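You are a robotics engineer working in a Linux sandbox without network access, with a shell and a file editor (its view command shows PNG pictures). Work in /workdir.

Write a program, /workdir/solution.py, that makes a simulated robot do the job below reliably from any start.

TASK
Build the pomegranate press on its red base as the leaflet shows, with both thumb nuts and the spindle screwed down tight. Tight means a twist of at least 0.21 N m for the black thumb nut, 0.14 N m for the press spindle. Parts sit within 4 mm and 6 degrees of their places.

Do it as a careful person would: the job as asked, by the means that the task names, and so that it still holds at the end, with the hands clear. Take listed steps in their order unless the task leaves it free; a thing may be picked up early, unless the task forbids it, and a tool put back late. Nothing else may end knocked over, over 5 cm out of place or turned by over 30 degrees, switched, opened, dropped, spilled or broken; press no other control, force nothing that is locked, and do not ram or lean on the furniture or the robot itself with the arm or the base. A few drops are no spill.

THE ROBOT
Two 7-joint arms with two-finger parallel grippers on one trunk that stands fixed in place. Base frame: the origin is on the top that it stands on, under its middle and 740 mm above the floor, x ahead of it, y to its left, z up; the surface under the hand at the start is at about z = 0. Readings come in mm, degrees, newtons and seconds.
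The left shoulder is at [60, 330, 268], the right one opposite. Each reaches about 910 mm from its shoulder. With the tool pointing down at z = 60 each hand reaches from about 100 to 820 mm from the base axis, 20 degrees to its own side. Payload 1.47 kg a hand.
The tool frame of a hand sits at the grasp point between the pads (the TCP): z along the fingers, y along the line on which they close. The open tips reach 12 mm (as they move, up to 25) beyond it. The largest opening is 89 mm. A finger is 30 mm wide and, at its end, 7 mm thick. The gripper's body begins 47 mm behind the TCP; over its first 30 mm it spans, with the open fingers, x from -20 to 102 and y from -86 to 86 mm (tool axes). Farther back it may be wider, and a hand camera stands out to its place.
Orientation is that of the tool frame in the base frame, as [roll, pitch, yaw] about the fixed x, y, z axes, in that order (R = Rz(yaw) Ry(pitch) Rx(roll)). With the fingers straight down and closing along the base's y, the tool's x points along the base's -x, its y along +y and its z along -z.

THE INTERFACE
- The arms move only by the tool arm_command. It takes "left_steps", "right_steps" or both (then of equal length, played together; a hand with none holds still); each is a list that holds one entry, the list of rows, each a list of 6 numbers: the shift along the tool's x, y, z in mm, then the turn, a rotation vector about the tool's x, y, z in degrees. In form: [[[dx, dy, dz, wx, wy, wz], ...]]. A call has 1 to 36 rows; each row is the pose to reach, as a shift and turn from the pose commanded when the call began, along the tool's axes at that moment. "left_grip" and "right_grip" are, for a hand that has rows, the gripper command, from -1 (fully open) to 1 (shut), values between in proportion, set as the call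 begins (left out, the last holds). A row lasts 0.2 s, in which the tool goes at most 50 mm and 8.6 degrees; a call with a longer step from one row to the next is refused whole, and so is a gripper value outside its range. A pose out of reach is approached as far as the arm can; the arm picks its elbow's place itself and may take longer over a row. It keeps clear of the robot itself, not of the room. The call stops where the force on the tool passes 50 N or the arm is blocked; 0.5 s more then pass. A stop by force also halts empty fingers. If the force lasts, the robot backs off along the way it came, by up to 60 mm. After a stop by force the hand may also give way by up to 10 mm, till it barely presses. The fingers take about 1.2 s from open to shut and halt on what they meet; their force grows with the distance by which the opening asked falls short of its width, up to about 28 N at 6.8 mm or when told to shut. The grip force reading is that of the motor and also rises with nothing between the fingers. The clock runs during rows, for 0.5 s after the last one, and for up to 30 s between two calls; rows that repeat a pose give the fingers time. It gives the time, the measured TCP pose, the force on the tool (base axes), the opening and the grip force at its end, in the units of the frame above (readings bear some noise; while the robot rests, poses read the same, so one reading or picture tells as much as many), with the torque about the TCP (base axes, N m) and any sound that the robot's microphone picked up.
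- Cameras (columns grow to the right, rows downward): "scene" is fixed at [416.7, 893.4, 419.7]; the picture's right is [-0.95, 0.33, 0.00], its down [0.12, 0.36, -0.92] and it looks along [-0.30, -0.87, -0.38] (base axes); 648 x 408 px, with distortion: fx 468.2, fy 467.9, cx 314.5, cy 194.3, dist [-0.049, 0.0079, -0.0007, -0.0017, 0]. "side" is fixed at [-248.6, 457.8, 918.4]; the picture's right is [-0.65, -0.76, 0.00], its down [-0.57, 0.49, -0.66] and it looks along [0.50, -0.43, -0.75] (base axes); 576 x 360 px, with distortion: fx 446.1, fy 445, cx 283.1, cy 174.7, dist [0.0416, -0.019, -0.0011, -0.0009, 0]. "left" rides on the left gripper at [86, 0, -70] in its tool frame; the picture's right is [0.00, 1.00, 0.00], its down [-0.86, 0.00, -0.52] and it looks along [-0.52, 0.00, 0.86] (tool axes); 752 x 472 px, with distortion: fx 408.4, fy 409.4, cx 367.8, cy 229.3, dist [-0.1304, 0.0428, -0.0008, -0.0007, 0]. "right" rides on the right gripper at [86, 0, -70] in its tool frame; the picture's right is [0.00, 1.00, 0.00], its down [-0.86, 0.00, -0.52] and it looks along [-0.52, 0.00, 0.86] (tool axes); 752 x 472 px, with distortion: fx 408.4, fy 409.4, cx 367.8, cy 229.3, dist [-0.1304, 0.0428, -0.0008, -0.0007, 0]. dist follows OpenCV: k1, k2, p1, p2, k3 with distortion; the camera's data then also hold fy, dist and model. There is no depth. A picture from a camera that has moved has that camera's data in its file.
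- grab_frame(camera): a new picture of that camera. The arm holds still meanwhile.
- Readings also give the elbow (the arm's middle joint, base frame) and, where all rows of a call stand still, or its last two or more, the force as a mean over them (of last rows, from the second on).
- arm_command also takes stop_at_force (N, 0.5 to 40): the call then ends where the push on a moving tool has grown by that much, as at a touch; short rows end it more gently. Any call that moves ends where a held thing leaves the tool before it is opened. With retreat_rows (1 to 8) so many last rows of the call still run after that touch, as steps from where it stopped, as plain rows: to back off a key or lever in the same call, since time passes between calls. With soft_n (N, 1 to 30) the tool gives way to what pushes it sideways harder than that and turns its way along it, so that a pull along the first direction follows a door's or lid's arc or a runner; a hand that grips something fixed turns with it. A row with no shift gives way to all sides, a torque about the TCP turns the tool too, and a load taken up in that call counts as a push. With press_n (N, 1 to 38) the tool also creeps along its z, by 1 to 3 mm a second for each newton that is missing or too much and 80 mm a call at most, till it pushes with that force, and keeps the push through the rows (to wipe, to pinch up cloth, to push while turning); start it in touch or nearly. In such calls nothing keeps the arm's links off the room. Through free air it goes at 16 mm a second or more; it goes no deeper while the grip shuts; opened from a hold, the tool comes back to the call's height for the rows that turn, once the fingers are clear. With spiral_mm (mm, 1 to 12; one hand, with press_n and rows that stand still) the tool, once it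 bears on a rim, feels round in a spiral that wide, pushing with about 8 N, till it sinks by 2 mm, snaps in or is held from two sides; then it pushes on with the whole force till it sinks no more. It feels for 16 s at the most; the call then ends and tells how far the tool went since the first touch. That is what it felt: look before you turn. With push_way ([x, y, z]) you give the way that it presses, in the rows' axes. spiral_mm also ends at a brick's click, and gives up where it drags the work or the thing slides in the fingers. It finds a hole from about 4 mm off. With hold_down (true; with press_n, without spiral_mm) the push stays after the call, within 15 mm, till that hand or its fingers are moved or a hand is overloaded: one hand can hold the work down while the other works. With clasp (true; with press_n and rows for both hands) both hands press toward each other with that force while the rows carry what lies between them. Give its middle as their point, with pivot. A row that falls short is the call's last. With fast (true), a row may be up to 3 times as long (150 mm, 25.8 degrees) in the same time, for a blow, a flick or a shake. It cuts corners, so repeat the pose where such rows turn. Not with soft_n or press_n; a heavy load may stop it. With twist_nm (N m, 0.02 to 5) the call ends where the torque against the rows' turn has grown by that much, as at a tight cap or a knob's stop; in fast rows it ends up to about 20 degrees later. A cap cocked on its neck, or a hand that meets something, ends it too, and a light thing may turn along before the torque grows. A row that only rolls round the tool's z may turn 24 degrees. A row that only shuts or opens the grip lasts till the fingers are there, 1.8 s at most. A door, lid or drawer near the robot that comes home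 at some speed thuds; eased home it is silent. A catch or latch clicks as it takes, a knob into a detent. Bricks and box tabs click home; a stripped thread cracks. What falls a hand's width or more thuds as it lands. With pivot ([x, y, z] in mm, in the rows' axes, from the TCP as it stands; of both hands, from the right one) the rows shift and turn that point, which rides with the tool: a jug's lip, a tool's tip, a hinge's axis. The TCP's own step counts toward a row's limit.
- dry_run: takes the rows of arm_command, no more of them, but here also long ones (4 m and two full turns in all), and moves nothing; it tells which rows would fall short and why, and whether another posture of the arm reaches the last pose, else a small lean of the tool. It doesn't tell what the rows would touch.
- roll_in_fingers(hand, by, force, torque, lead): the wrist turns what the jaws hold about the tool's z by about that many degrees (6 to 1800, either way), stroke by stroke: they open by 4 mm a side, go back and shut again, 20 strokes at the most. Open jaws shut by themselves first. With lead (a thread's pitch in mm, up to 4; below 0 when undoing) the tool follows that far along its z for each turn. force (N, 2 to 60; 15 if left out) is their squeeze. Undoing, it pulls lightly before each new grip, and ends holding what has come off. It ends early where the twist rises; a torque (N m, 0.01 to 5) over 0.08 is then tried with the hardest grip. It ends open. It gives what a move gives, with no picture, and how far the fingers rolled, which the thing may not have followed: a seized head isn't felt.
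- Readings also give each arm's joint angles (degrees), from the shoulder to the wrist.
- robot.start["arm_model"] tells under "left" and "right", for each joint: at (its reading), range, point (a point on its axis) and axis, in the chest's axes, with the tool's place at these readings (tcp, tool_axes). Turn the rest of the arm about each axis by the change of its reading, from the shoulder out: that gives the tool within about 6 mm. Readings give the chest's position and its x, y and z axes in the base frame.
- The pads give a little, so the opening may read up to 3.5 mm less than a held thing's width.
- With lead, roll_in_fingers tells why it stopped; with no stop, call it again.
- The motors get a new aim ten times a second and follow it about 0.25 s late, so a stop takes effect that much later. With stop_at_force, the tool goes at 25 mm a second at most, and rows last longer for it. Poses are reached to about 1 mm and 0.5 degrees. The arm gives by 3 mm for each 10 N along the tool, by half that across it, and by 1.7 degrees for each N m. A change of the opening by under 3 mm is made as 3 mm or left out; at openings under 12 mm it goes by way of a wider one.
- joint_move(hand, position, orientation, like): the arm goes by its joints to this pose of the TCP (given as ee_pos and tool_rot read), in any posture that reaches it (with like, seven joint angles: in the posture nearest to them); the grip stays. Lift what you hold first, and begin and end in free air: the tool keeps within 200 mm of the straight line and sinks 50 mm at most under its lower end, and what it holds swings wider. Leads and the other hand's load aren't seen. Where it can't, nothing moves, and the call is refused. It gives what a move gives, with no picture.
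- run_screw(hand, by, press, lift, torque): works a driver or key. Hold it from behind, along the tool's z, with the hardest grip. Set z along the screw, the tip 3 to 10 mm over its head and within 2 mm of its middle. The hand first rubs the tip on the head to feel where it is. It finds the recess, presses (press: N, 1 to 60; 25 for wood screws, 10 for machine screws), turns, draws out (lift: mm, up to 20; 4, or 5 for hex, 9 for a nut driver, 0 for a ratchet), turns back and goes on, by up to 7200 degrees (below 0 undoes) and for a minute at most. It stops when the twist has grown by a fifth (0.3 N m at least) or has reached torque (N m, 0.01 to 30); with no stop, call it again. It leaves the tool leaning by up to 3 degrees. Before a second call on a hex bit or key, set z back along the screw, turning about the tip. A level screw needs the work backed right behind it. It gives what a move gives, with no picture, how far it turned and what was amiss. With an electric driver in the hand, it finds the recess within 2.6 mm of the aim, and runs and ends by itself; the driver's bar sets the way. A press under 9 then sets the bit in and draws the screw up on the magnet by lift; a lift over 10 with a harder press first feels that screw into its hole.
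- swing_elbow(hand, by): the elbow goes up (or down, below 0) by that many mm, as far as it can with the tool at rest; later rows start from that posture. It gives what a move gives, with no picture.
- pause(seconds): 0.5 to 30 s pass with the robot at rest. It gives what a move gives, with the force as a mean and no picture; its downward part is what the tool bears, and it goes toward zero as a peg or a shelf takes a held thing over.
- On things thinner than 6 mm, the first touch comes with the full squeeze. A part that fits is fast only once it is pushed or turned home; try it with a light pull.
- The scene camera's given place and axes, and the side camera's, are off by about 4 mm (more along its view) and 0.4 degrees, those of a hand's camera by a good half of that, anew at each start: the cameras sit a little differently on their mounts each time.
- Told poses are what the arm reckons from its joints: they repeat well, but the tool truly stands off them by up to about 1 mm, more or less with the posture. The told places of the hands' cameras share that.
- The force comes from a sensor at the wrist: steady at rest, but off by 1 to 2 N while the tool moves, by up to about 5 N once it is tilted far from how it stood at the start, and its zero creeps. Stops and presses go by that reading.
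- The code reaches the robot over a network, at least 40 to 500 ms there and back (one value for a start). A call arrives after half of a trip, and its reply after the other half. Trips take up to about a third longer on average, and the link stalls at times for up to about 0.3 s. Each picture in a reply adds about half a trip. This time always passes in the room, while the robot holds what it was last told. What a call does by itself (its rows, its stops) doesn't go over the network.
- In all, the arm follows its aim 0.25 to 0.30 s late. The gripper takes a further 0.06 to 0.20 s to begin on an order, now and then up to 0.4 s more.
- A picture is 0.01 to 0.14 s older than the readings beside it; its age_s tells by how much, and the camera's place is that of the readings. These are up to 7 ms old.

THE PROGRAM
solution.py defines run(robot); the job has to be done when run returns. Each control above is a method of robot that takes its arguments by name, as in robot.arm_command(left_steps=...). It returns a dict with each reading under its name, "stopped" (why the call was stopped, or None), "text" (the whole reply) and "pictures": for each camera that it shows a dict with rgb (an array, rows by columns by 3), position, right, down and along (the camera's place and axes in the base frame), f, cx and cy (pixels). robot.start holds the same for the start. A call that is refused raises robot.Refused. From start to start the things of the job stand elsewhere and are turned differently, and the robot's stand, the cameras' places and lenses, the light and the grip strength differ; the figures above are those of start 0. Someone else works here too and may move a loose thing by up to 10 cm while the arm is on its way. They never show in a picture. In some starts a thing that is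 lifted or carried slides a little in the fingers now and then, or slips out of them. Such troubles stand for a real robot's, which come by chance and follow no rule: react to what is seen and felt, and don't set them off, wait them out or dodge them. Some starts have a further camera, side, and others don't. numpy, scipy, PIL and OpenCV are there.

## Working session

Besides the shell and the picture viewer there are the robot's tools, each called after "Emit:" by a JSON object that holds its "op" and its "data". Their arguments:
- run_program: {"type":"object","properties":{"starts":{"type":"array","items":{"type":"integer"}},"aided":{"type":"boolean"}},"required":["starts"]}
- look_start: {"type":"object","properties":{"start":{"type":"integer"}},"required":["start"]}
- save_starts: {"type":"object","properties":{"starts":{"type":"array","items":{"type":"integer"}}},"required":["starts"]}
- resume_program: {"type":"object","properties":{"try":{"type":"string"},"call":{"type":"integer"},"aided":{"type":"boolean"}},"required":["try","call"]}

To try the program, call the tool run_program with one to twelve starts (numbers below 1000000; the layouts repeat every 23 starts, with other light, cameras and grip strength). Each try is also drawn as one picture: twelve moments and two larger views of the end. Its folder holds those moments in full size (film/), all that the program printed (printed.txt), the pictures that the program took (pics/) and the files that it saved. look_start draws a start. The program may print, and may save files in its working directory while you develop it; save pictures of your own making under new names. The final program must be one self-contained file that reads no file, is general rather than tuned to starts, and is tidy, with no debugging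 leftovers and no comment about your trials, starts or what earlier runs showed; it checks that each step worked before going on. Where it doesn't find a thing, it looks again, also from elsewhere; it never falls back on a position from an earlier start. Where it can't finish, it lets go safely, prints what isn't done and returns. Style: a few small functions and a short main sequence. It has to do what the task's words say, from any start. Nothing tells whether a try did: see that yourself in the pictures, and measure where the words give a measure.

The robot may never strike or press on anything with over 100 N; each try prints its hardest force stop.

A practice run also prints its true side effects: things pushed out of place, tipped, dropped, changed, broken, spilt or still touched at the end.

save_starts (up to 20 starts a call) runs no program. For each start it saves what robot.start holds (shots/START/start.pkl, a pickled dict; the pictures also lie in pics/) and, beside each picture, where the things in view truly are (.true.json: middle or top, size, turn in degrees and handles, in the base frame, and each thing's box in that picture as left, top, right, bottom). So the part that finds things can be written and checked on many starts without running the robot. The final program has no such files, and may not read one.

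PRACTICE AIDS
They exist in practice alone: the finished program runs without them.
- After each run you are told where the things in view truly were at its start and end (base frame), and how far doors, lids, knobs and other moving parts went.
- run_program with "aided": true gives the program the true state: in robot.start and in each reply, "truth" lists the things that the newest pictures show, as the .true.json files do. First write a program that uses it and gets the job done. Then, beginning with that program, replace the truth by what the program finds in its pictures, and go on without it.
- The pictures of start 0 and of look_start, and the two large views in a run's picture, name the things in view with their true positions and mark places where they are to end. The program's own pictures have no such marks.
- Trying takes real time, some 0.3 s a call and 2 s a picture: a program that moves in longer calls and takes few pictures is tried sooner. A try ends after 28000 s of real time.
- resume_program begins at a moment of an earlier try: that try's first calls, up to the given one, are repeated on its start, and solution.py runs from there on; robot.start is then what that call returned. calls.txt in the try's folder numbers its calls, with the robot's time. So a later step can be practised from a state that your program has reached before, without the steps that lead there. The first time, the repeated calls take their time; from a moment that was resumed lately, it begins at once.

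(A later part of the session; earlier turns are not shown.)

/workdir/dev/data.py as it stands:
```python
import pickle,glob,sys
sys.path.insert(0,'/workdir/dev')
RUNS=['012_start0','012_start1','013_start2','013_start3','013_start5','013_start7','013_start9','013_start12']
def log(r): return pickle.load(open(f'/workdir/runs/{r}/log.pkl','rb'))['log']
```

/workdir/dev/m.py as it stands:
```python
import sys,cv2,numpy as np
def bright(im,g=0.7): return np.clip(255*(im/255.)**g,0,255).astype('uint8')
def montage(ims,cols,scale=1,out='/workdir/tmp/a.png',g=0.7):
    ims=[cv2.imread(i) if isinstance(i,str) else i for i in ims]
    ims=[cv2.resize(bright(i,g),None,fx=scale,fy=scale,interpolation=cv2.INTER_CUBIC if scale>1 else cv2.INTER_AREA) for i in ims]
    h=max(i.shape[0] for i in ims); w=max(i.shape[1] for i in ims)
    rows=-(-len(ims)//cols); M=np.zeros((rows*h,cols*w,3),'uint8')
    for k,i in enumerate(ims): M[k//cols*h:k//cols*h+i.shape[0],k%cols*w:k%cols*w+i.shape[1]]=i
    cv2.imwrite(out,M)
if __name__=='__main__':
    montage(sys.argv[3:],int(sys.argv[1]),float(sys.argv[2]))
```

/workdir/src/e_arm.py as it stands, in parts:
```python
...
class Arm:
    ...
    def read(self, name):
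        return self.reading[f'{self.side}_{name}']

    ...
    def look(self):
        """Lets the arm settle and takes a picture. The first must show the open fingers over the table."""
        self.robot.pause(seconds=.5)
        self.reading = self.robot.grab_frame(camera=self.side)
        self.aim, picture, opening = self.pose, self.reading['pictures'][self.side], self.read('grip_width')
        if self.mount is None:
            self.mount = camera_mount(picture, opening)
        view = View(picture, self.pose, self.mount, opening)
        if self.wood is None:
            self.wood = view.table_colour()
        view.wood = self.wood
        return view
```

```bash
cd /workdir && cat src/g_job.py dev/hooks.py dev/build.sh dev/lib.py
```

```text
# ---------------------------------------------------------------- planning a grasp

def roomiest(arm, poses, opening, obstacles, top, wrist=None):
    """The score and index of the hand pose with most room that the arm can reach, also from the height top."""
    boxes, best = hand_boxes(opening), (-99, 0)
    for room, k in sorted(((clearance(T, boxes, obstacles), k) for k, T in enumerate(poses)), reverse=True):
        if room < best[0]:
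            break
        slack = min(arm.slack(poses[k]), arm.slack(at_height(poses[k], top)))
        if slack > 0:
            off = 0 if wrist is None else abs(arm.sense * arm.angles_for(poses[k])[6] - wrist)
            best = max(best, (room + .4 * min(0, slack - 15) - .2 * off, k))
    return best


def grasp_options(bench, step, part, arm):
    """Ways for this arm to take the part and to turn it on its seat, each as (score, grasp, yaw on the base)."""
    obstacles = bench.obstacles(arm, without=part)
    seat = bench.base.pose @ pose(step.along, 0, step.seat)
    turns = (0, 180) if step.shape in (BRIDGE, CROSSBAR) else range(0, 360, 10)
    for lean in step.leans:
        grasps = [pointing_down(0, 0, step.grip_height, yaw, lean) @ inv(pads(step.width))
                  for yaw in step.yaws or range(0, 360, 10)]
        top = carry_height(grasps[0])
        for group in [[grasp] for grasp in grasps] if step.yaws else [grasps]:
            taking, k = roomiest(arm, [part.pose @ grasp for grasp in group], wide(step), obstacles, top)
            if taking > -50:
                poses = [seat @ pose(yaw=yaw) @ group[k] for yaw in turns]
                placing, i = roomiest(arm, poses, step.width + 10, obstacles, top, -130 if step.pitch else None)
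                yield min(taking, placing + 8) - .1 * abs(lean) + (arm is bench.inspector), group[k], turns[i]


def carry_height(grasp):
    return max(230 + grasp[2, 3], 255)


def wide(step):
    return min(89, step.width + 24)


# ---------------------------------------------------------------- handling one part

class Job:
    """One go at fitting a part to the press."""

    def __init__(self, bench, step, part):
        self.bench, self.step, self.part = bench, step, part
        options = [(*option, arm) for arm in bench.arms if bench.other(arm).polar(part.pose)[0] > 270
                   for option in grasp_options(bench, step, part, arm)]
        if max((option[0] for option in options), default=-99) < -8:
            raise Trouble('there is no room for the hand')
        _, self.grasp, self.yaw, self.arm = max(options, key=lambda option: option[0])
        self.held = None            # the part's pose in the tool frame while it is gripped

    @property
    def level(self):
        """The height of the held part's underside."""
        return (self.arm.pose @ self.held)[2, 3]

    def goal(self, z):
        """The part's pose over its seat, with its underside at height z."""
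        T = self.bench.base.pose @ pose(self.step.along, 0, z, yaw=self.yaw)
        for thing in self.bench.built:
            if thing.shape is self.step.onto:
                T[:2, 3] = thing.pose[:2, 3]
        return T

    def gripping(self):
        return abs(self.arm.read('grip_width') - self.step.width) < 4.5

    def measure(self):
        """Looks how the part lies in the fingers now, and returns the view."""
        view = self.arm.look()
        if not self.gripping():
            raise Trouble('it is not in the fingers')
        T, quality = fit_held(view, self.step.shape, view.hand @ self.held, view.hand @ pads(self.step.width))
        if quality > SEEN:
            self.held = inv(view.hand) @ T
        return view

    def take(self):
        """Comes down over the part, looking again at each stage, and grips it."""
        arm, part, step = self.arm, self.part, self.step
        arm.jump(at_height(part.pose @ self.grasp, carry_height(self.grasp) + 20))
        arm.grip(wide(step))
        for above in (step.shape.height - step.grip_height + 55, 25, 0):
            if not arm.move(raised(part.pose @ self.grasp, above), stop_at_force=7):
                raise Trouble('something is in the way of the hand')
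            T, quality = fit_upright([arm.look()], step.shape, part.pose, self.bench.things(without=part))
            if quality < SEEN:
                raise Trouble('it is not where it was')
            part.pose = T
        arm.move(part.pose @ self.grasp)
        arm.grip(0)
        if not self.gripping():
            raise Trouble('the fingers missed it')
        self.held = inv(self.grasp)

    def lift(self):
        """Takes the part up to carrying height, stepping aside if it would brush the arm's own shoulder."""
        arm, obstacles = self.arm, self.bench.obstacles(self.arm, without=self.part)
        if not arm.move(raised(arm.aim, 35), step=10):
            raise Trouble('it did not come up')
        corners = surface(Thing(self.step.shape, np.eye(4)))
        box = np.column_stack([corners.min(0).clip(None, 0), corners.max(0)]).reshape(1, 6)
        shoulder = np.vstack([obstacles, post(*arm.shoulder, 90, 130, 350)])

        def room(shift):
            way = [at_height(shift @ arm.aim, z) for z in np.linspace(arm.aim[2, 3] + 30, carry_height(self.grasp), 6)]
            return min(min(clearance(T @ self.held, box, shoulder), clearance(T, hand_boxes(self.step.width), obstacles),
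                           arm.slack(T), 10) for T in way) - norm(shift[:3, 3]) / 20

        shift = max([pose()] + [pose(*pose(yaw=a)[:2, 0] * d) for a in range(0, 360, 45) for d in (25, 50)], key=room)
        if not (arm.move(raised(shift @ arm.aim, 30)) and arm.move(at_height(arm.aim, carry_height(self.grasp)))):
            raise Trouble('lifting it was stopped')
        self.measure()
        if tilt(arm.pose @ self.held) > 10:
            raise Trouble('it has tipped in the fingers')

    def carry(self):
        over = at_height(self.goal(0) @ self.grasp, carry_height(self.grasp))
        if not self.arm.swing(over, self.bench.obstacles(self.arm, without=self.part)):
            raise Trouble('carrying it was stopped')

    def align(self):
        """Brings the part upright and centred just above its entry, going by what the camera shows of both."""
        arm, bench = self.arm, self.bench
        for _ in range(5):
            view = self.measure()
            held = [Thing(self.step.shape, view.hand @ self.held)]
            if not bench.check_press([view], held):
                raise Trouble('the base is not where it was')
            for thing in bench.built:
                if thing.shape is self.step.onto:
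                    others = held + bench.things(without=thing)
                    thing.pose, _ = fit_shape([view], thing.shape, thing.pose, (.5, .5, .3, .01, .01, .01), others)
            goal = self.goal(self.step.entry + 10)
            off = to_row(inv(goal) @ held[0].pose)
            if norm(off[:2]) < .35 and abs(off[2]) < 2 and norm(off[3:]) < .4:
                return
            if not arm.move(goal @ inv(self.held), stop_at_force=7):
                raise Trouble('something is in the way over the press')

    def lower(self, z):
        """Lowers the part until its underside is at height z or it meets something."""
        return self.arm.move(raised(self.arm.aim, z - self.level), stop_at_force=5)

    def downward(self):
        return (self.arm.pose[:3, :3].T @ (0, 0, -1)).tolist()

    def enter(self, feel):
        """Starts the part onto its rods or into its hole, and tells whether it went in."""
        step = self.step
        went = self.lower(step.entry - 7)
        if step.shape in (BRIDGE, CROSSBAR):
            self.measure()
            return went and tilt(self.arm.pose @ self.held) < 1.5
        if not went and feel and self.level > step.entry - 4:
            self.arm.follow([self.arm.aim] * 2, press_n=8, spiral_mm=4, push_way=self.downward())
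        return self.level < step.entry - 4

    def seat(self, z):
        """Lowers the part the rest of the way, freeing it if it sticks, and tells whether it rests at height z."""
        for _ in range(3):
            self.lower(z - 4)
            if self.level < z + 2:
                return True
            self.arm.move(raised(self.arm.aim, 2))
            self.measure()
            self.arm.move(self.goal(self.level) @ inv(self.held), stop_at_force=8)
        return False

    def insert(self):
        step = self.step
        rest = step.seat + step.pitch * THREAD_TURN / 360
        for attempt in range(4):
            self.align()
            if (rest > step.entry - 4 or self.enter(feel=attempt > 0)) and self.seat(rest):
                if not step.pitch or self.start_thread():
                    return
            if not self.arm.move(raised(self.arm.aim, step.entry + 10 - self.level), stop_at_force=20):
                raise Trouble('it is stuck part way')
        raise Trouble('it does not go into its place')

    def turn_about_part(self, angle, **options):
        centre = pose(*(self.arm.aim @ self.held)[:2, 3])
        turns = np.linspace(0, angle, int(abs(angle) / 8) + 2)[1:]
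        return self.arm.follow([centre @ pose(yaw=-a) @ inv(centre) @ self.arm.aim for a in turns], **options)

    def start_thread(self):
        """Gives the first turn under a light push, and tells whether the thread then holds against a pull."""
        arm, angle = self.arm, 100 - self.arm.wrist
        self.turn_about_part(angle, press_n=4, push_way=self.downward(), twist_nm=.2)
        arm.move(raised(arm.aim, 1))
        before = arm.aim
        holds = not arm.move(raised(before, 4), step=1, stop_at_force=5)
        if holds:
            arm.move(raised(before, -.5))
        else:
            self.turn_about_part(arm.wrist * -1 + 100 - angle)
        return holds

    def regrip(self, z):
        """Takes a new, upright grip half a turn back, and returns the torque sensor's zero."""
        arm, step = self.arm, self.step
        arm.grip(step.width + 14)
        arm.roll(-180, 22.5)
        self.held = inv(self.grasp)
        arm.move(pointing_down(*self.goal(z)[:2, 3], z + self.grasp[2, 3], heading(arm.aim)))
        zero = arm.read('ft_torque')[2]
        arm.grip(0)
        if not self.gripping():
            raise Trouble('the fingers lost it on its thread')
        return zero

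    def wrench(self, zero):
        """Turns on in small steps while the twist lasts, and tells whether it has reached the step's torque."""
        arm, twists = self.arm, [0]
        while arm.wrist < 155 and (len(twists) < 5 or max(twists[-3:]) > .08):
            arm.roll(3 if twists[-1] < .17 else 1.5, 3)
            twists.append(arm.read('ft_torque')[2] - zero)
            if twists[-1] > self.step.torque:
                return True
        return False

    def screw_down(self):
        arm, step = self.arm, self.step
        turned, zero = 220, 0
        while turned < THREAD_TURN + 1000:
            if arm.wrist > 20:
                zero = self.regrip(step.seat + step.pitch * max(0, THREAD_TURN - turned) / 360)
            start, far = arm.wrist, turned < THREAD_TURN - 500
            free = arm.roll(max(90 - start, 30), 22.5 if far else 5, twist_nm=.2 if far else .1)
            if not free and self.wrench(zero):
                return
            turned += max(arm.wrist - start, 10)
        raise Trouble('it does not come tight')

    def release(self):
        """Lets go and takes the hand straight up."""
        arm = self.arm
        if self.held is not None:
            self.part.pose, self.held = arm.pose @ self.held, None
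            arm.grip(self.step.width + (6 if self.step.shape is PLUNGER else 10))
        if arm.aim[2, 3] < CLEAR_HEIGHT:
            arm.move(raised(arm.aim, 30), step=15)
            arm.move(at_height(arm.aim, max(arm.aim[2, 3], CLEAR_HEIGHT)))
        arm.grip(89)

    def check(self):
        """Looks whether the part sits in its place."""
        view = self.bench.inspect(self.arm, [self.part])
        spread = (2, 2, 2, 2, 2, 2 if self.step.shape.slabs else .01)
        T, quality = fit_shape([view], self.step.shape, self.part.pose, spread, self.bench.things(without=self.part))
        off = norm(T[:3, 3] - (self.bench.base.pose @ pose(self.step.along, 0, self.step.seat))[:3, 3])
        if quality < SEEN or off > 3.5 or tilt(T) > 4:
            raise Trouble(f'it does not sit right ({off:.1f} mm and {tilt(T):.1f} degrees off)')
        self.part.pose = pose(*T[:2, 3], self.step.seat, yaw=heading(T))

    def put_back(self):
        """After trouble, returns the part, if it is still held, to where it was taken from."""
        arm, origin = self.arm, self.part.pose
        if self.held is not None and self.gripping():
            back = origin @ self.grasp
            if apart(arm.aim, back) > 3:
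                if not arm.move(at_height(arm.aim, carry_height(self.grasp)), stop_at_force=20):
                    return self.release()
                arm.swing(at_height(back, carry_height(self.grasp)), self.bench.obstacles(arm, without=self.part))
            if tilt(back @ self.held) < 15:
                back = origin @ inv(self.held)
            arm.move(at_height(back, max(back[2, 3] + 30, min(arm.aim[2, 3], back[2, 3] + 60))), stop_at_force=8)
            arm.move(raised(back, -2), stop_at_force=6)
        self.release()

    def run(self):
        if self.bench.inspector is not self.arm:
            self.bench.inspect(self.arm)
        self.take()
        self.lift()
        self.carry()
        self.insert()
        if self.step.pitch:
            self.screw_down()
        self.release()
        self.check()


# ---------------------------------------------------------------- the main sequence

def fit_part(bench, step):
    """Fits one part, looking over the whole table again whenever something goes wrong."""
    for attempt in range(5):
        job = None
        try:
            if attempt or not any(thing.shape is step.shape for thing in bench.loose):
                bench.survey()
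            parts = [thing for thing in bench.loose if thing.shape is step.shape]
            if not parts:
                raise Trouble('it is not in sight')
            job = Job(bench, step, max(parts, key=lambda thing: thing.pose[1, 3] * (1 if step.shape is not NUT else -step.along)))
            job.run()
            bench.loose.remove(job.part)
            bench.built.append(job.part)
            return True
        except Trouble as trouble:
            print(f'{step.shape.name}: {trouble}')
            if job:
                job.put_back()
    return False


def run(robot):
    bench = Bench(robot)
    while bench.todo and fit_part(bench, bench.todo[0]):
        print(f'{bench.todo.pop(0).shape.name}: in place')
    for arm in bench.arms:
        arm.jump(PARKED[arm.side])
    print('Not done: ' + ', '.join(step.shape.name for step in bench.todo) if bench.todo else 'The press is built.')


# ======== dev hooks
import pickle, sys, time, traceback
np.set_printoptions(precision=1, suppress=True, linewidth=250)
LOG = []; _out = open('trace.txt', 'w'); _print = print
def tr(*a): _print(*a, file=_out, flush=True)
def print(*a): tr('#####', *a); _print(*a)
def _who(n=2):
    f = sys._getframe(n); o = []
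    while f and len(o) < 2:
        if f.f_code.co_name not in ('move', 'follow', 'roll', 'g', 'look', '<lambda>', 'fit_upright', 'fit_shape'): o.append(f.f_code.co_name)
        f = f.f_back
    return '<'.join(o)
def _show(s, tag):
    r = s.reading; ex = r['stopped'] or ('OUT OF REACH' if 'out of reach' in r['text'] else '')
    snd = [l for l in r['text'].split('\n') if 'sound' in l.lower() or 'heard' in l.lower()]
    tr(f"  {tag} t={r['t']} {s.side[0]}", s.pose[:3, 3], round(heading(s.pose), 1), 'w', s.read('grip_width'), 'F', s.read('contact_force'), 'M', s.read('ft_torque'), np.round(s.read('joint angles')).astype(int).tolist(), str(ex)[:150], *snd)
def _wrap(cls, name, after):
    f = getattr(cls, name) if cls else globals()[name]
    def g(*a, **k):
        w = _who(); r = f(*a, **k); after(w, r, *a, **k); return r
    setattr(cls, name, g) if cls else globals().__setitem__(name, g)
_wrap(Arm, 'follow', lambda w, r, s, *a, **k: _show(s, w))
_wrap(Arm, 'jump', lambda w, r, s, *a, **k: _show(s, 'jump ' + w))
def _look(w, v, s):
    LOG.append(dict(tag=w, hand=s.side, pic=v.lens, pos=s.read('ee_pos'), rpy=s.read('tool_rot'), w=s.read('grip_width'), truth=s.reading.get('truth'), fits=[]))
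    tr(f'  look {len(LOG) - 1}', w, s.pose[:3, 3])
_wrap(Arm, 'look', _look)
def _truth(shape, T):
    key = {'base': 'press base', 'juice beaker': 'beaker'}.get(shape.name, shape.name)
    ts = [t for t in LOG[-1]['truth'] or [] if key in t['name']]
    if not ts: return ''
    c = apply(T, np.array([0, 0, shape.height / 2])); t = min(ts, key=lambda t: norm(c - t['centre']))
    return f"true-> {np.array(t['centre']) - c} tilt {t['tilt']} yaw {t['yaw']}"
def _fit(w, r, views, shape, guess, *a):
    T, q = r; LOG[-1]['fits'].append((shape.name, T, guess, q))
    tr(f'    fit {w} {shape.name} q={q:.2f}', T[:3, 3], f'yaw {heading(T):.1f} tilt {tilt(T):.1f} moved', T[:3, 3] - guess[:3, 3], to_row(inv(guess) @ T)[3:], _truth(shape, T))
_wrap(None, 'fit_shape', _fit); _wrap(None, 'fit_held', _fit)
_wrap(Job, '__init__', lambda w, r, s, *a: tr('== ', s.step.shape.name, s.arm.side, 'grasp yaw', round(heading(s.grasp)), 'lean', round(tilt(s.grasp @ pose(pitch=180))), 'goal yaw', s.yaw))
_wrap(Job, 'lower', lambda w, r, s, z: tr('    lower', w, 'to', round(z, 1), 'level', round(s.level, 1), r))
_run = run
def run(robot):
    t0 = time.process_time()
    try: _run(robot)
    except Exception: tr(traceback.format_exc()); raise
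    finally:
        pickle.dump(dict(log=LOG), open('log.pkl', 'wb')); tr('cpu', time.process_time() - t0)
#!/bin/bash
cd /workdir; cat src/*.py > solution.py; [ "$1" = final ] || cat dev/hooks.py >> solution.py; python3 -m py_compile solution.py; wc -l solution.py
import sys,glob,pickle,os; sys.path.insert(0,'/workdir/dev')
for f in sorted(glob.glob('/workdir/src/*.py')): exec(compile(open(f).read(),f,'exec'))
from data import *
from m import montage
np.set_printoptions(precision=2,suppress=True,linewidth=200)
NAMES={'red press base':BASE,'steel juice beaker':BEAKER,'black spacer':BLACK,'brass spacer':BRASS,'funnel bridge':BRIDGE,'white drip spout':SPOUT,'seed basket':BASKET,'wooden plunger':PLUNGER,'red crossbar':CROSSBAR,'black thumb nut':NUT,'press spindle':SPINDLE,'steel mill crown':CROWN}
def tpose(t): return pose(*t['centre'][:2],t['foot_top_z'][0],yaw=t['yaw'])
def mounts(L):
    return {h:[camera_mount(e['pic'],e['w']) for e in L if e['hand']==h and e['w']>85][0] if 0 else camera_mount(*[(e['pic'],e['w']) for e in L if e['hand']==h][0]) for h in('left','right')}
def view(e,M): return View(e['pic'],pose(*e['pos'],*e['rpy']),M[e['hand']],e['w'])
def draw(v,items,crop=150,scale=2):
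    im=cv2.resize(np.ascontiguousarray(v.lens['rgb'][...,::-1]),None,fx=scale,fy=scale,interpolation=cv2.INTER_CUBIC); U=[]
    for E in items:
        if not len(E): continue
        u=(v.pixels(E[:,:3])+.5)*scale-.5; U.append(u)
        for a in u: cv2.circle(im,(int(round(a[0])),int(round(a[1]))),1,(0,255,0),-1)
    if crop and U:
        u=np.vstack(U); c=((u.min(0)+u.max(0))/2).astype(int); k=crop*scale; im=np.pad(im,((k,k),(k,k),(0,0)))[c[1]:c[1]+2*k,c[0]:c[0]+2*k]
    return im
_log=log
def log(r):
    L=_log(r)
    if r[:3] not in('012','013'): return L
    for h in('left','right'):
        E=[e for e in L if e['hand']==h]; C=[pose(*e['pos'],*e['rpy'])@CAMERA for e in E]
        R=[np.array([e['pic'][k] for k in('right','down','along')]).T for e in E]
        d=np.median([e['pic']['position']-c[:3,3] for e,c in zip(E,C)],0)
        w=Rotation.from_rotvec(np.median([Rotation.from_matrix(r_@c[:3,:3].T).as_rotvec() for r_,c in zip(R,C)],0))
        for e,r_ in zip(E,R):
            T=np.eye(4); T[:3,:3]=(w.inv()*Rotation.from_matrix(r_)).as_matrix(); T[:3,3]=e['pic']['position']-d; T=T@inv(CAMERA)
            e['pos']=T[:3,3]; e['rpy']=Rotation.from_matrix(T[:3,:3]).as_euler('xyz',degrees=True)
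    return L
```

Emit:
{"op": "run_program", "data": {"starts": [0], "aided": true}}

```text
start 0: the program crashed; ended at 12 s after 4 calls; force stops 0; side effects: none; picture: runs/014_start0/film.png
truly, at the start (base frame, mm): red press base middle [236.0, 93.0, 97.0], turned -89.0 degrees; steel juice beaker middle [129.0, -240.0, 26.0], turned -178.0 degrees; black spacer middle [403.0, -221.0, 42.0], turned 173.0 degrees; brass spacer middle [390.0, -326.0, 48.0], turned 173.0 degrees; black spacer middle [396.0, -274.0, 42.0], turned 173.0 degrees; brass spacer middle [383.0, -379.0, 48.0], turned 173.0 degrees; funnel bridge middle [242.0, 378.0, 18.0], turned 21.0 degrees; white drip spout middle [301.0, -229.0, 34.0], turned 173.0 degrees; seed basket middle [125.0, 38.0, 25.0], turned -168.0 degrees; wooden plunger middle [118.0, 176.0, 17.0], turned -153.0 degrees; red crossbar middle [273.0, 298.0, 21.0], turned 21.0 degrees; black thumb nut middle [362.0, 210.0, 9.0], turned 151.0 degrees; black thumb nut middle [361.0, 15.0, 9.0], turned 180.0 degrees; press spindle middle [287.0, -343.0, 46.0], turned -97.0 degrees; leaflet middle [519.0, 84.0, 133.0], turned -87.0 degrees; bar rest middle [257.0, 340.0, 7.0], turned 21.0 degrees
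truly, at the end (base frame, mm): red press base middle [236.0, 93.0, 97.0], turned -89.0 degrees; steel juice beaker middle [129.0, -240.0, 26.0], turned -178.0 degrees; black spacer middle [403.0, -221.0, 42.0], turned 173.0 degrees; brass spacer middle [390.0, -326.0, 48.0], turned 173.0 degrees; black spacer middle [396.0, -274.0, 42.0], turned 173.0 degrees; brass spacer middle [383.0, -379.0, 48.0], turned 173.0 degrees; funnel bridge middle [242.0, 378.0, 18.0], turned 21.0 degrees; white drip spout middle [301.0, -229.0, 34.0], turned 173.0 degrees; seed basket middle [125.0, 38.0, 25.0], turned -168.0 degrees; wooden plunger middle [118.0, 176.0, 17.0], turned -153.0 degrees; red crossbar middle [273.0, 298.0, 21.0], turned 21.0 degrees; black thumb nut middle [362.0, 210.0, 9.0], turned 151.0 degrees; black thumb nut middle [361.0, 15.0, 9.0], turned 180.0 degrees; press spindle middle [287.0, -343.0, 46.0], turned -97.0 degrees; bar rest middle [257.0, 340.0, 7.0], turned 21.0 degrees; leaflet middle [519.0, 84.0, 133.0], turned -87.0 degrees
Traceback (most recent call last):
  File "solution.py", line 1073, in run
    try: _run(robot)
         ~~~~^^^^^^^
  File "solution.py", line 1024, in run
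    while bench.todo and fit_part(bench, bench.todo[0]):
                         ~~~~~~~~^^^^^^^^^^^^^^^^^^^^^^
  File "solution.py", line 1006, in fit_part
    bench.survey()
    ~~~~~~~~~~~~^^
  File "solution.py", line 682, in survey
    views.append(arm.look())
                 ~~~~~~~~^^
  File "solution.py", line 1050, in g
    w = _who(); r = f(*a, **k); after(w, r, *a, **k); return r
                    ~^^^^^^^^^
  File "solution.py", line 616, in look
    self.aim, picture, opening = self.pose, self.reading['pictures'][self.side], self.read('grip_width')
                                 ^^^^^^^^^
  File "solution.py", line 507, in pose
    return pose(*self.read('ee_pos'), *self.read('tool_rot'))
                 ~~~~~~~~~^^^^^^^^^^
  File "solution.py", line 503, in read
    return self.reading[f'{self.side}_{name}']
           ~~~~~~~~~~~~^^^^^^^^^^^^^^^^^^^^^^^
KeyError: 'left_ee_pos'
```

```bash
cd /workdir && python3 - <<'E'
import re
p='src/e_arm.py'; s=open(p).read()
s=s.replace("""        self.robot.pause(seconds=.5)
        self.reading = self.robot.grab_frame(camera=self.side)
        self.aim, picture, opening = self.pose, self.reading['pictures'][self.side], self.read('grip_width')
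""","""        self.reading = self.robot.pause(seconds=.5)
        self.aim, opening = self.pose, self.read('grip_width')
        picture = self.robot.grab_frame(camera=self.side)['pictures'][self.side]
""")
open(p,'w').write(s)
E
grep -n "grab_frame\|pause" dev/aided3.py; cat runs/014_start0/calls.txt; dev/build.sh
```

```text
88:        r=s.robot.grab_frame(camera=s.h); LOG.append(dict(tag=tag,hand=s.h,pic=r['pictures'][s.h],pos=s.r[s.h+'_ee_pos'],rpy=s.r[s.h+'_tool_rot'],w=s.w,truth=r.get('truth')))
172:                print('  !! lost',a.r['text'][-300:]); robot.pause(seconds=3); a.grip(89); p=a.T[:3,3]; a.line(at_height(a.aim,300)); a.jump(down((*p[:2]+(60,0),300),180,25))
1 5.4 s joint_move
2 10.4 s joint_move
3 11.6 s pause
4 11.8 s grab_frame
1076 solution.py
```

Emit:
{"op": "run_program", "data": {"starts": [0], "aided": true}}

```text
start 0: the program ran to its end; ended at 2912 s after 2325 calls; force stops 0; side effects: none; picture: runs/015_start0/film.png
truly, at the start (base frame, mm): red press base middle [236.0, 93.0, 97.0], turned -89.0 degrees; steel juice beaker middle [129.0, -240.0, 26.0], turned -178.0 degrees; black spacer middle [403.0, -221.0, 42.0], turned 173.0 degrees; brass spacer middle [390.0, -326.0, 48.0], turned 173.0 degrees; black spacer middle [396.0, -274.0, 42.0], turned 173.0 degrees; brass spacer middle [383.0, -379.0, 48.0], turned 173.0 degrees; funnel bridge middle [242.0, 378.0, 18.0], turned 21.0 degrees; white drip spout middle [301.0, -229.0, 34.0], turned 173.0 degrees; seed basket middle [125.0, 38.0, 25.0], turned -168.0 degrees; wooden plunger middle [118.0, 176.0, 17.0], turned -153.0 degrees; red crossbar middle [273.0, 298.0, 21.0], turned 21.0 degrees; black thumb nut middle [362.0, 210.0, 9.0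], turned 151.0 degrees; black thumb nut middle [361.0, 15.0, 9.0], turned 180.0 degrees; press spindle middle [287.0, -343.0, 46.0], turned -97.0 degrees; leaflet middle [519.0, 84.0, 133.0], turned -87.0 degrees; bar rest middle [257.0, 340.0, 7.0], turned 21.0 degrees
truly, at the end (base frame, mm): red press base middle [236.0, 93.0, 97.0], turned -89.0 degrees; steel juice beaker middle [235.0, 93.0, 46.0], turned -86.0 degrees; black spacer middle [234.0, 171.0, 53.0], turned -5.0 degrees; brass spacer middle [234.0, 171.0, 133.0], turned -172.0 degrees; black spacer middle [238.0, 14.0, 53.0], turned 42.0 degrees; brass spacer middle [238.0, 15.0, 133.0], turned 144.0 degrees; funnel bridge middle [236.0, 93.0, 90.0], turned -89.0 degrees; white drip spout middle [235.0, 92.0, 91.0], turned 4.0 degrees; seed basket middle [234.0, 93.0, 124.0], turned 104.0 degrees; wooden plunger middle [234.0, 93.0, 148.0], turned 89.0 degrees; red crossbar middle [236.0, 93.0, 179.0], turned -89.0 degrees; black thumb nut middle [233.0, 150.0, 35.0], turned -171.0 degrees; black thumb nut middle [363.0, 15.0, 9.0], turned -177.0 degrees; press spindle middle [287.0, -343.0, 46.0], turned -97.0 degrees; rock salt jar middle [270.0, 595.0, 74.0], turned 180.0 degrees; peppercorn jar middle [365.0, 595.0, 74.0], turned 180.0 degrees
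juice beaker: in place
black spacer: in place
black spacer: in place
funnel bridge: in place
drip spout: in place
seed basket: in place
plunger: in place
brass spacer: in place
brass spacer: in place
crossbar: in place
thumb nut: it does not come tight
thumb nut: something is in the way over the press
thumb nut: something is in the way over the press
thumb nut: something is in the way over the press
thumb nut: something is in the way over the press
Not done: thumb nut, thumb nut, spindle
```

```bash
cd /workdir; T=runs/015_start0/trace.txt; wc $T; grep -n "==\|#####" $T; sed -n 1,110p $T | cut -c1-230
```

```text
  2512  62463 345181 runs/015_start0/trace.txt
33:==  juice beaker right grasp yaw 90 lean 30 goal yaw 0
91:##### juice beaker: in place
92:==  black spacer right grasp yaw 120 lean 38 goal yaw 90
146:##### black spacer: in place
147:==  black spacer right grasp yaw 110 lean 38 goal yaw 140
207:##### black spacer: in place
208:==  funnel bridge left grasp yaw 25 lean 12 goal yaw 180
268:##### funnel bridge: in place
269:==  drip spout right grasp yaw -30 lean 0 goal yaw 100
332:##### drip spout: in place
333:==  seed basket right grasp yaw 60 lean 0 goal yaw 180
392:##### seed basket: in place
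393:==  plunger left grasp yaw -70 lean 15 goal yaw 150
456:##### plunger: in place
457:==  brass spacer right grasp yaw -70 lean 0 goal yaw 280
515:##### brass spacer: in place
516:==  brass spacer right grasp yaw -10 lean 0 goal yaw 220
630:##### brass spacer: in place
631:==  crossbar left grasp yaw 0 lean 0 goal yaw 180
691:##### crossbar: in place
692:==  thumb nut right grasp yaw 170 lean 0 goal yaw 300
2262:##### thumb nut: it does not come tight
2290:==  thumb nut right grasp yaw 160 lean 0 goal yaw 310
2319:##### thumb nut: something is in the way over the press
2350:==  thumb nut left grasp yaw -160 lean 0 goal yaw 160
2379:##### thumb nut: something is in the way over the press
2410:==  thumb nut left grasp yaw -160 lean 0 goal yaw 160
2439:##### thumb nut: something is in the way over the press
2470:==  thumb nut right grasp yaw 180 lean 0 goal yaw 290
2499:##### thumb nut: something is in the way over the press
2511:##### Not done: thumb nut, thumb nut, spindle
  jump use<survey t=5.5 r [ 399.6 -520.1  330. ] 59.9 w 88.8 F [-0.1, -0.2, 0.2] M [0.02, 0.0, 0.0] [-29, -18, 0, 118, 0, 79, 91] 
  jump survey<fit_part t=10.5 l [220.1 129.9 299.7] 180.0 w 88.8 F [-0.1, 0.2, 0.3] M [-0.03, 0.01, 0.0] [69, -57, 2, 153, -22, 76, 74] 
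  look 0 survey<fit_part [220.2 129.9 299.9]
  jump survey<fit_part t=13.8 l [420.9 150.3 300.2] 179.9 w 88.8 F [0.0, -0.1, 0.1] M [0.01, -0.03, 0.02] [31, -31, 1, 141, -16, 50, 40] 
  look 1 survey<fit_part [420.4 150.3 299.6]
  jump survey<fit_part t=17.3 l [349.4 370.6 299.8] -180.0 w 88.8 F [0.2, 0.1, 0.3] M [-0.01, 0.02, 0.01] [-10, -60, 0, 158, 5, 58, -12] 
  look 2 survey<fit_part [349.9 370.3 300. ]
  jump use<survey t=21.4 l [164.7 715.6 329.8] 165.1 w 88.8 F [0.2, -0.3, 0.1] M [0.05, 0.04, 0.0] [-74, -16, 0, 116, 0, 79, -90] 
  jump survey<fit_part t=24.4 r [219.4   0.2 300. ] 150.2 w 88.8 F [-1.2, 0.0, 0.0] M [0.0, -0.17, 0.05] [76, -17, 3, 124, -23, 82, 114] 
  look 3 survey<fit_part [219.7  -0.1 300.1]
  jump survey<fit_part t=28.2 r [419.    0.7 299.9] 129.9 w 88.8 F [-0.4, 0.0, -0.6] M [-0.02, -0.08, 0.01] [61, 5, -7, 101, -24, 81, 109] 
  look 4 survey<fit_part [419.    0.6 299.8]
  jump survey<fit_part t=32.7 r [ 229.9 -200.2  300.5] 150.0 w 88.8 F [-0.7, -0.2, -0.2] M [0.02, -0.11, 0.03] [62, -59, 2, 151, -23, 89, 94] 
  look 5 survey<fit_part [ 229.8 -200.1  300.5]
  jump survey<fit_part t=36.8 r [ 379.8 -299.9  300.4] 90.0 w 88.8 F [0.4, 0.1, -0.8] M [-0.07, 0.05, -0.03] [20, -26, 2, 131, -22, 85, 116] 
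  look 6 survey<fit_part [ 379.9 -299.9  300.3]
    fit find<find_press base q=0.82 [236.   92.5  -0.9] yaw -89.0 tilt 0.0 moved [-0.2 -0.  -0.9] [-0.   0.  -0.4] true-> [-0.   0.5  2.4] tilt 0 yaw -89.0
    fit find<survey funnel bridge q=0.89 [242.2 377.9  11.2] yaw -158.8 tilt 0.0 moved [-0.3  1.7 -1.8] [-0.  -0.  -0.6] true-> [-0.2  0.1  1.8] tilt 0 yaw 21.0
    fit find<survey crossbar q=0.86 [273.1 298.5  12.2] yaw -158.8 tilt 0.0 moved [-0.7  1.  -1.8] [ 0.  -0.  -0.6] true-> [-0.1 -0.5  1.8] tilt 0 yaw 21.0
    fit find<survey drip spout q=0.92 [ 300.8 -228.7   11.6] yaw -180.0 tilt 0.0 moved [-0.5  0.  -0.4] [ 0. -0.  0.] true-> [ 0.2 -0.3  0.4] tilt 0 yaw 173.0
    fit find<survey seed basket q=0.83 [124.8  38.   -0.6] yaw 180.0 tilt 0.0 moved [-0.2 -0.7 -0.6] [ 0.  0. -0.] true-> [ 0.2 -0.   0.6] tilt 0 yaw -168.0
    fit find<survey black spacer q=0.88 [ 395.9 -273.6    8.6] yaw -180.0 tilt 0.0 moved [-0.4  0.1 -0.4] [-0.  0.  0.] true-> [ 0.1 -0.4  0.4] tilt 0 yaw 173.0
    fit find<survey black spacer q=0.92 [ 402.5 -221.1    8.5] yaw -180.0 tilt 0.0 moved [-0.   0.2 -0.5] [-0.  0.  0.] true-> [0.5 0.1 0.5] tilt 0 yaw 173.0
    fit find<survey brass spacer q=0.73 [ 383.  -378.7    8.7] yaw 180.0 tilt 0.0 moved [ 0.5  0.1 -0.3] [-0. -0. -0.] true-> [-0.  -0.3  0.3] tilt 0 yaw 173.0
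    fit find<survey brass spacer q=0.78 [ 389.5 -326.1    8.6] yaw -180.0 tilt 0.0 moved [-0.5  0.2 -0.4] [-0. -0.  0.] true-> [0.5 0.1 0.4] tilt 0 yaw 173.0
    fit find<survey plunger q=0.83 [117.8 175.7  -1.2] yaw 180.0 tilt 0.0 moved [-1.  -0.5 -1.2] [-0. -0. -0.] true-> [0.2 0.3 1.2] tilt 0 yaw -153.0
    fit find<survey thumb nut q=0.84 [362.5 210.3  -1.1] yaw 180.0 tilt 0.0 moved [ 0.   0.3 -1.1] [-0. -0. -0.] true-> [-0.5 -0.3  1.4] tilt 0 yaw 151.0
    fit find<survey thumb nut q=0.82 [361.   14.8  -0.7] yaw 180.0 tilt 0.0 moved [-0.3 -0.2 -0.7] [ 0.  0. -0.] true-> [0.  0.2 1.1] tilt 0 yaw 180.0
    fit find<survey spindle q=0.66 [ 286.7 -342.8   11.5] yaw -97.2 tilt 0.0 moved [-0.8 -1.6 -0.5] [ 0.  -0.   4.2] true-> [ 0.3 -0.2  1. ] tilt 0 yaw -97.0
    fit find<survey juice beaker q=0.65 [ 129.5 -240.    -0.3] yaw -180.0 tilt 0.0 moved [-0.5  0.  -0.3] [0. 0. 0.] true-> [-0.5 -0.   0.3] tilt 0 yaw -178.0
    fit find<survey mill crown q=0.57 [365.5 500.   -1. ] yaw -180.0 tilt 0.0 moved [ 0.5 -0.  -1. ] [-0.  0.  0.] 
    fit find<survey mill crown q=0.63 [270.8 499.9  -0.8] yaw -180.0 tilt 0.0 moved [-0.5 -0.1 -0.8] [0. 0. 0.] 
==  juice beaker right grasp yaw 90 lean 30 goal yaw 0
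  jump use<inspect t=21.4 l [164.7 715.6 329.8] 165.1 w 88.8 F [0.2, -0.3, 0.1] M [0.05, 0.04, 0.0] [-74, -16, 0, 116, 0, 79, -90] 
  jump inspect<run t=74.6 r [236.3  93.1 300.2] 0.8 w 88.8 F [0.4, -0.5, -0.4] M [0.07, 0.06, -0.02] [57, -1, 6, 106, 7, 79, -119] 
  look 7 inspect<run [236.2  93.2 300.1]
    fit check_press<inspect base q=0.83 [236.7  92.4  -1.1] yaw -89.0 tilt 0.0 moved [ 0.7 -0.1 -0.2] [-0. -0. -0.] true-> [-0.8  0.5  2.6] tilt 0 yaw -89.0
  jump take<run t=79.2 r [ 129.7 -234.6  296.4] -90.0 w 88.8 F [0.6, -0.2, -1.2] M [-0.06, 0.07, -0.05] [71, -49, 2, 144, -9, 113, -19] 
  grip<take t=80.5 r [ 129.7 -234.4  296.4] -89.9 w 80.0 F [0.5, -0.1, -0.8] M [-0.05, 0.06, -0.05] [71, -49, 2, 144, -8, 113, -19] 
  take<run t=88.4 r [ 129.3 -234.8  116.4] -89.9 w 80.0 F [1.0, -0.2, -0.9] M [-0.04, 0.13, -0.08] [71, -41, 1, 170, -9, 79, -15] 
  look 8 take<run [ 129.3 -234.6  116.6]
    fit take<run juice beaker q=0.67 [ 128.9 -240.8   -0.3] yaw -180.0 tilt 0.0 moved [-0.6 -0.8 -0. ] [ 0. -0.  0.] true-> [0.1 0.8 0.3] tilt 0 yaw -178.0
  take<run t=92.7 r [ 129.3 -235.1   71.2] -89.9 w 80.0 F [0.6, -0.4, -0.9] M [0.0, 0.07, -0.05] [70, -32, 2, 174, -10, 67, -13] 
  look 9 take<run [ 129.2 -235.1   71.3]
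    fit take<run juice beaker q=0.73 [ 129.2 -240.9   -0.3] yaw 180.0 tilt 0.0 moved [ 0.3 -0.1  0.1] [-0. -0. -0.] true-> [-0.2  0.9  0.3] tilt 0 yaw -178.0
  take<run t=96.1 r [ 129.2 -235.4   45.6] -89.9 w 80.0 F [0.4, -0.1, -0.7] M [-0.03, 0.05, -0.03] [69, -24, 2, 175, -10, 58, -12] 
  look 10 take<run [ 129.1 -235.4   45.6]
    fit take<run juice beaker q=0.76 [ 129.3 -240.8   -0.2] yaw 180.0 tilt 0.0 moved [0.1 0.1 0.1] [-0. -0. -0.] true-> [-0.3  0.8  0.2] tilt 0 yaw -178.0
  take<run t=98.8 r [ 129.4 -234.3   45.4] -90.0 w 80.0 F [0.7, -0.3, -0.7] M [-0.01, 0.08, -0.06] [69, -24, 1, 175, -10, 58, -12] 
  grip<take t=100.8 r [ 129.5 -234.3   45.4] -90.0 w 56.0 F [1.0, -0.2, -0.8] M [-0.05, 0.11, -0.07] [69, -24, 1, 175, -10, 58, -12] 
  lift<run t=102.4 r [ 129.5 -234.7   80.7] -90.0 w 56.0 F [0.7, -0.6, -1.5] M [0.0, 0.1, -0.07] [70, -34, 2, 173, -9, 69, -14] 
  lift<run t=104.1 r [ 147.2 -217.1  110.7] -90.0 w 56.0 F [0.7, -0.3, -1.7] M [-0.03, 0.08, -0.06] [69, -33, -1, 167, -11, 75, -16] 
  lift<run t=105.8 r [ 148.  -216.6  275.4] -89.9 w 56.0 F [0.7, -0.3, -1.2] M [0.01, 0.09, -0.06] [70, -44, 0, 145, -10, 107, -21] 
  look 11 measure<lift [ 148.3 -216.4  275.7]
    fit measure<lift juice beaker q=0.81 [ 148.2 -222.6  229.9] yaw -180.0 tilt 0.2 moved [ 0.1 -0.6  0.3] [0.1 0.1 0. ] true-> [-0.2  0.7  0.1] tilt 0 yaw -178.0
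  swing<carry t=111.4 r [231.8  92.  275.1] 1.0 w 56.0 F [-1.0, -0.4, -0.4] M [0.05, -0.12, 0.02] [81, -9, 0, 124, -34, 64, -85] 
  swing<carry t=112.4 r [231.9  91.7 275.3] 0.9 w 56.0 F [-0.7, -0.5, -0.6] M [0.07, -0.1, 0.04] [81, -9, 0, 124, -33, 64, -85] 
  look 12 measure<align [231.9  91.7 275.3]
    fit measure<align juice beaker q=0.82 [238.5  91.5 229.5] yaw -89.1 tilt 0.3 moved [ 0.1 -0.1 -0.1] [ 0.   0.1 -0. ] true-> [-1.4  0.4  0.5] tilt 0 yaw -87.0
    fit check_press<align base q=0.83 [236.9  91.9  -0.2] yaw -89.0 tilt 0.1 moved [ 0.2 -0.6  0.9] [-0.1 -0.  -0. ] true-> [-1.1  1.   1.7] tilt 0 yaw -89.0
  align<insert t=122.8 r [230.   93.1  85.2] 1.0 w 56.0 F [-1.1, -0.1, -0.5] M [0.02, -0.13, 0.01] [83, 9, -5, 135, -48, 39, -64] 
  look 13 measure<align [230.   92.9  85.5]
    fit measure<align juice beaker q=0.82 [236.5  92.9  39.6] yaw -89.1 tilt 0.1 moved [ 0.2 -0.  -0. ] [ 0. -0.  0.] true-> [-1.6  0.1  0.4] tilt 0 yaw -87.0
    fit check_press<align base q=0.81 [237.   92.1  -0.6] yaw -89.0 tilt 0.1 moved [ 0.1  0.3 -0.5] [ 0.1 -0.   0. ] true-> [-1.1  0.7  2.1] tilt 0 yaw -89.0
  align<insert t=125.8 r [231.   92.5  85.3] 1.0 w 56.0 F [-1.0, -0.4, -0.5] M [0.06, -0.12, 0.03] [83, 9, -5, 135, -48, 39, -64] 
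  look 14 measure<align [230.8  92.5  85.3]
    fit measure<align juice beaker q=0.83 [237.3  92.5  39.4] yaw -89.1 tilt 0.1 moved [-0. -0. -0.] [-0. -0.  0.] true-> [-1.3  0.5  0.6] tilt 0 yaw -87.0
    fit check_press<align base q=0.84 [236.9  92.1  -0.6] yaw -89.0 tilt 0.1 moved [-0.1 -0.   0. ] [ 0.  -0.  -0.1] true-> [-0.9  0.7  2.1] tilt 0 yaw -89.0
  align<insert t=128.9 r [229.6  91.6  84.9] 1.0 w 56.0 F [-1.0, -0.3, -0.8] M [0.04, -0.14, 0.02] [83, 9, -5, 135, -48, 39, -64] 
  look 15 measure<align [229.7  91.6  84.9]
    fit measure<align juice beaker q=0.82 [236.2  91.6  39. ] yaw -89.1 tilt 0.1 moved [ 0.  0. -0.] [0. 0. 0.] true-> [-1.2  0.4  1. ] tilt 0 yaw -87.0
    fit check_press<align base q=0.79 [237.   91.9  -0.8] yaw -89.1 tilt 0.1 moved [ 0.1 -0.3 -0.2] [ 0. -0. -0.] true-> [-1.   0.9  2.3] tilt 0 yaw -89.0
  align<insert t=131.9 r [231.1  92.5  85.9] 0.9 w 56.0 F [-0.8, -0.5, -0.7] M [0.05, -0.11, 0.03] [83, 9, -5, 135, -48, 40, -64] 
  look 16 measure<align [231.   92.5  85.9]
    fit measure<align juice beaker q=0.81 [237.9  92.3  40.1] yaw -89.1 tilt 0.4 moved [0. 0. 0.] [-0.  0. -0.] true-> [-0.8  0.6  0.9] tilt 0 yaw -87.0
    fit check_press<align base q=0.85 [237.2  92.1  -0.5] yaw -89.1 tilt 0.1 moved [0.2 0.2 0.3] [ 0. -0. -0.] true-> [-1.1  0.7  2. ] tilt 0 yaw -89.0
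  align<insert t=135.0 r [230.2  92.6  84.4] 0.9 w 56.0 F [-0.8, -0.3, -0.6] M [0.04, -0.09, 0.02] [83, 9, -5, 135, -48, 39, -64] 
  lower<enter t=136.5 r [230.4  92.1  69.3] 1.0 w 56.0 F [-1.0, -0.4, -0.3] M [0.05, -0.09, 0.04] [82, 12, -5, 135, -50, 37, -62] 
    lower enter<insert to 23 level 23.4 True
  lower<seat t=137.8 r [229.9  92.8  65.3] 1.0 w 56.0 F [-1.3, -0.4, 0.6] M [0.03, -0.13, 0.03] [82, 12, -5, 135, -51, 37, -61] stopped in row 1 (right hand): the force on the tool changed by as much as was asked; the commanded po
    lower seat<insert to 16.0 level 19.4 False
  grip<release t=138.9 r [230.   92.8  65.2] 1.0 w 66.0 F [-1.0, -0.4, 0.5] M [0.04, -0.09, 0.03] [82, 12, -5, 135, -51, 37, -61] 
  release<run t=140.4 r [230.2  92.1  95.4] 1.0 w 66.0 F [-1.1, -0.4, 0.3] M [0.05, -0.11, 0.03] [82, 8, -4, 135, -47, 40, -66] 
  release<run t=142.3 r [229.8  92.6 289.7] 1.0 w 66.0 F [-0.7, -0.4, -0.1] M [0.05, -0.1, 0.02] [81, -10, 0, 122, -32, 66, -87] 
  grip<release t=143.7 r [229.7  92.5 289.9] 1.0 w 88.8 F [-0.9, -0.6, 0.0] M [0.07, -0.11, 0.04] [81, -10, 0, 122, -32, 66, -87] 
  jump use<inspect t=21.4 l [164.7 715.6 329.8] 165.1 w 88.8 F [0.2, -0.3, 0.1] M [0.05, 0.04, 0.0] [-74, -16, 0, 116, 0, 79, -90] 
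  jump inspect<check t=145.4 r [237.1  92.5 299.7] 1.1 w 88.8 F [0.8, -0.9, -0.1] M [0.12, 0.12, -0.02] [74, -1, -11, 106, 7, 79, -119] 
  look 17 inspect<check [237.   92.4 299.6]
    fit check_press<inspect base q=0.82 [236.5  92.   -1.3] yaw -89.0 tilt 0.1 moved [-0.7 -0.2 -0.8] [-0.  0.  0.] true-> [-0.5  0.9  2.8] tilt 0 yaw -89.0
    fit check<run juice beaker q=0.71 [235.9  93.1  19.3] yaw -89.1 tilt 0.8 moved [-0.6  0.3 -0.1] [0.7 0.6 0. ] true-> [-0.6  0.2  0.7] tilt 0 yaw -87.0
##### juice beaker: in place
==  black spacer right grasp yaw 120 lean 38 goal yaw 90
  jump take<run t=150.4 r [ 397.6 -212.3  315.5] -60.0 w 88.8 F [-0.1, -0.4, -0.6] M [0.01, -0.05, 0.02] [42, -22, 1, 130, -37, 83, -69] 
  grip<take t=152.1 r [ 397.7 -212.3  315.5] -60.0 w 46.4 F [0.0, -0.6, -0.7] M [0.02, -0.04, 0.03] [42, -22, 1, 130, -37, 83, -69] 
  take<run t=159.9 r [ 398.2 -212.5  141. ] -60.0 w 46.4 F [-0.1, -0.5, -0.4] M [0.03, -0.03, 0.02] [39, -8, 0, 146, -45, 59, -51] 
  look 18 take<run [ 398.1 -212.4  141.3]
    fit take<run black spacer q=0.83 [ 402.9 -222.2    8.6] yaw -180.0 tilt 0.0 moved [ 0.4 -1.1  0.1] [ 0. -0. -0.] true-> [0.1 1.2 0.4] tilt 0 yaw 173.0
  take<run t=164.1 r [ 398.  -214.7   99.2] -60.1 w 46.4 F [-0.3, -0.4, -0.5] M [0.02, -0.07, 0.04] [38, -3, 0, 148, -50, 53, -45] 
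  look 19 take<run [ 398.  -214.3   99.5]
    fit take<run black spacer q=0.91 [ 402.9 -222.2    8.9] yaw -180.0 tilt 0.0 moved [0.  0.  0.2] [ 0. -0. -0.] true-> [0.1 1.2 0.1] tilt 0 yaw 173.0
  take<run t=167.5 r [ 398.  -214.8   74.3] -60.0 w 46.4 F [0.1, -0.1, -0.7] M [-0.03, -0.02, -0.01] [38, 2, 0, 147, -52, 50, -42] 
  look 20 take<run [ 398.1 -214.1   74.3]
    fit take<run black spacer q=0.88 [ 402.7 -222.2    8.7] yaw -180.0 tilt 0.0 moved [-0.2 -0.  -0.2] [ 0. -0. -0.] true-> [0.3 1.2 0.3] tilt 0 yaw 173.0
  take<run t=170.1 r [ 398.  -214.1   74.2] -60.1 w 46.4 F [-0.2, -0.2, -0.6] M [-0.01, -0.06, 0.02] [38, 2, 0, 148, -53, 50, -41] 
  grip<take t=171.7 r [ 398.  -214.1   74.2] -60.1 w 21.6 F [0.1, 0.0, -0.7] M [-0.03, -0.04, 0.0] [38, 2, 0, 148, -53, 50, -41] 
  lift<run t=173.3 r [ 398.  -214.3  110.1] -60.0 w 21.6 F [0.3, -0.2, -1.2] M [-0.04, -0.02, -0.02] [38, -4, 0, 147, -49, 55, -46] 
  lift<run t=174.7 r [ 397.8 -214.7  139.7] -60.0 w 21.6 F [-0.1, -0.3, -0.8] M [0.0, -0.05, 0.02] [38, -9, 1, 147, -46, 59, -51] 
  lift<run t=176.5 r [ 397.5 -214.2  295.9] -59.9 w 21.6 F [0.0, -0.4, -1.2] M [-0.01, -0.05, 0.01] [39, -22, 3, 133, -37, 80, -68] 
  look 21 measure<lift [ 397.7 -214.1  295.7]
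    fit measure<lift black spacer q=0.97 [ 402.1 -222.   230.3] yaw -179.9 tilt 1.2 moved [-0.5  0.1  0.3] [-0.9 -0.9  0. ] true-> [-0.5  1.5  0.7] tilt 0 yaw 173.0
```

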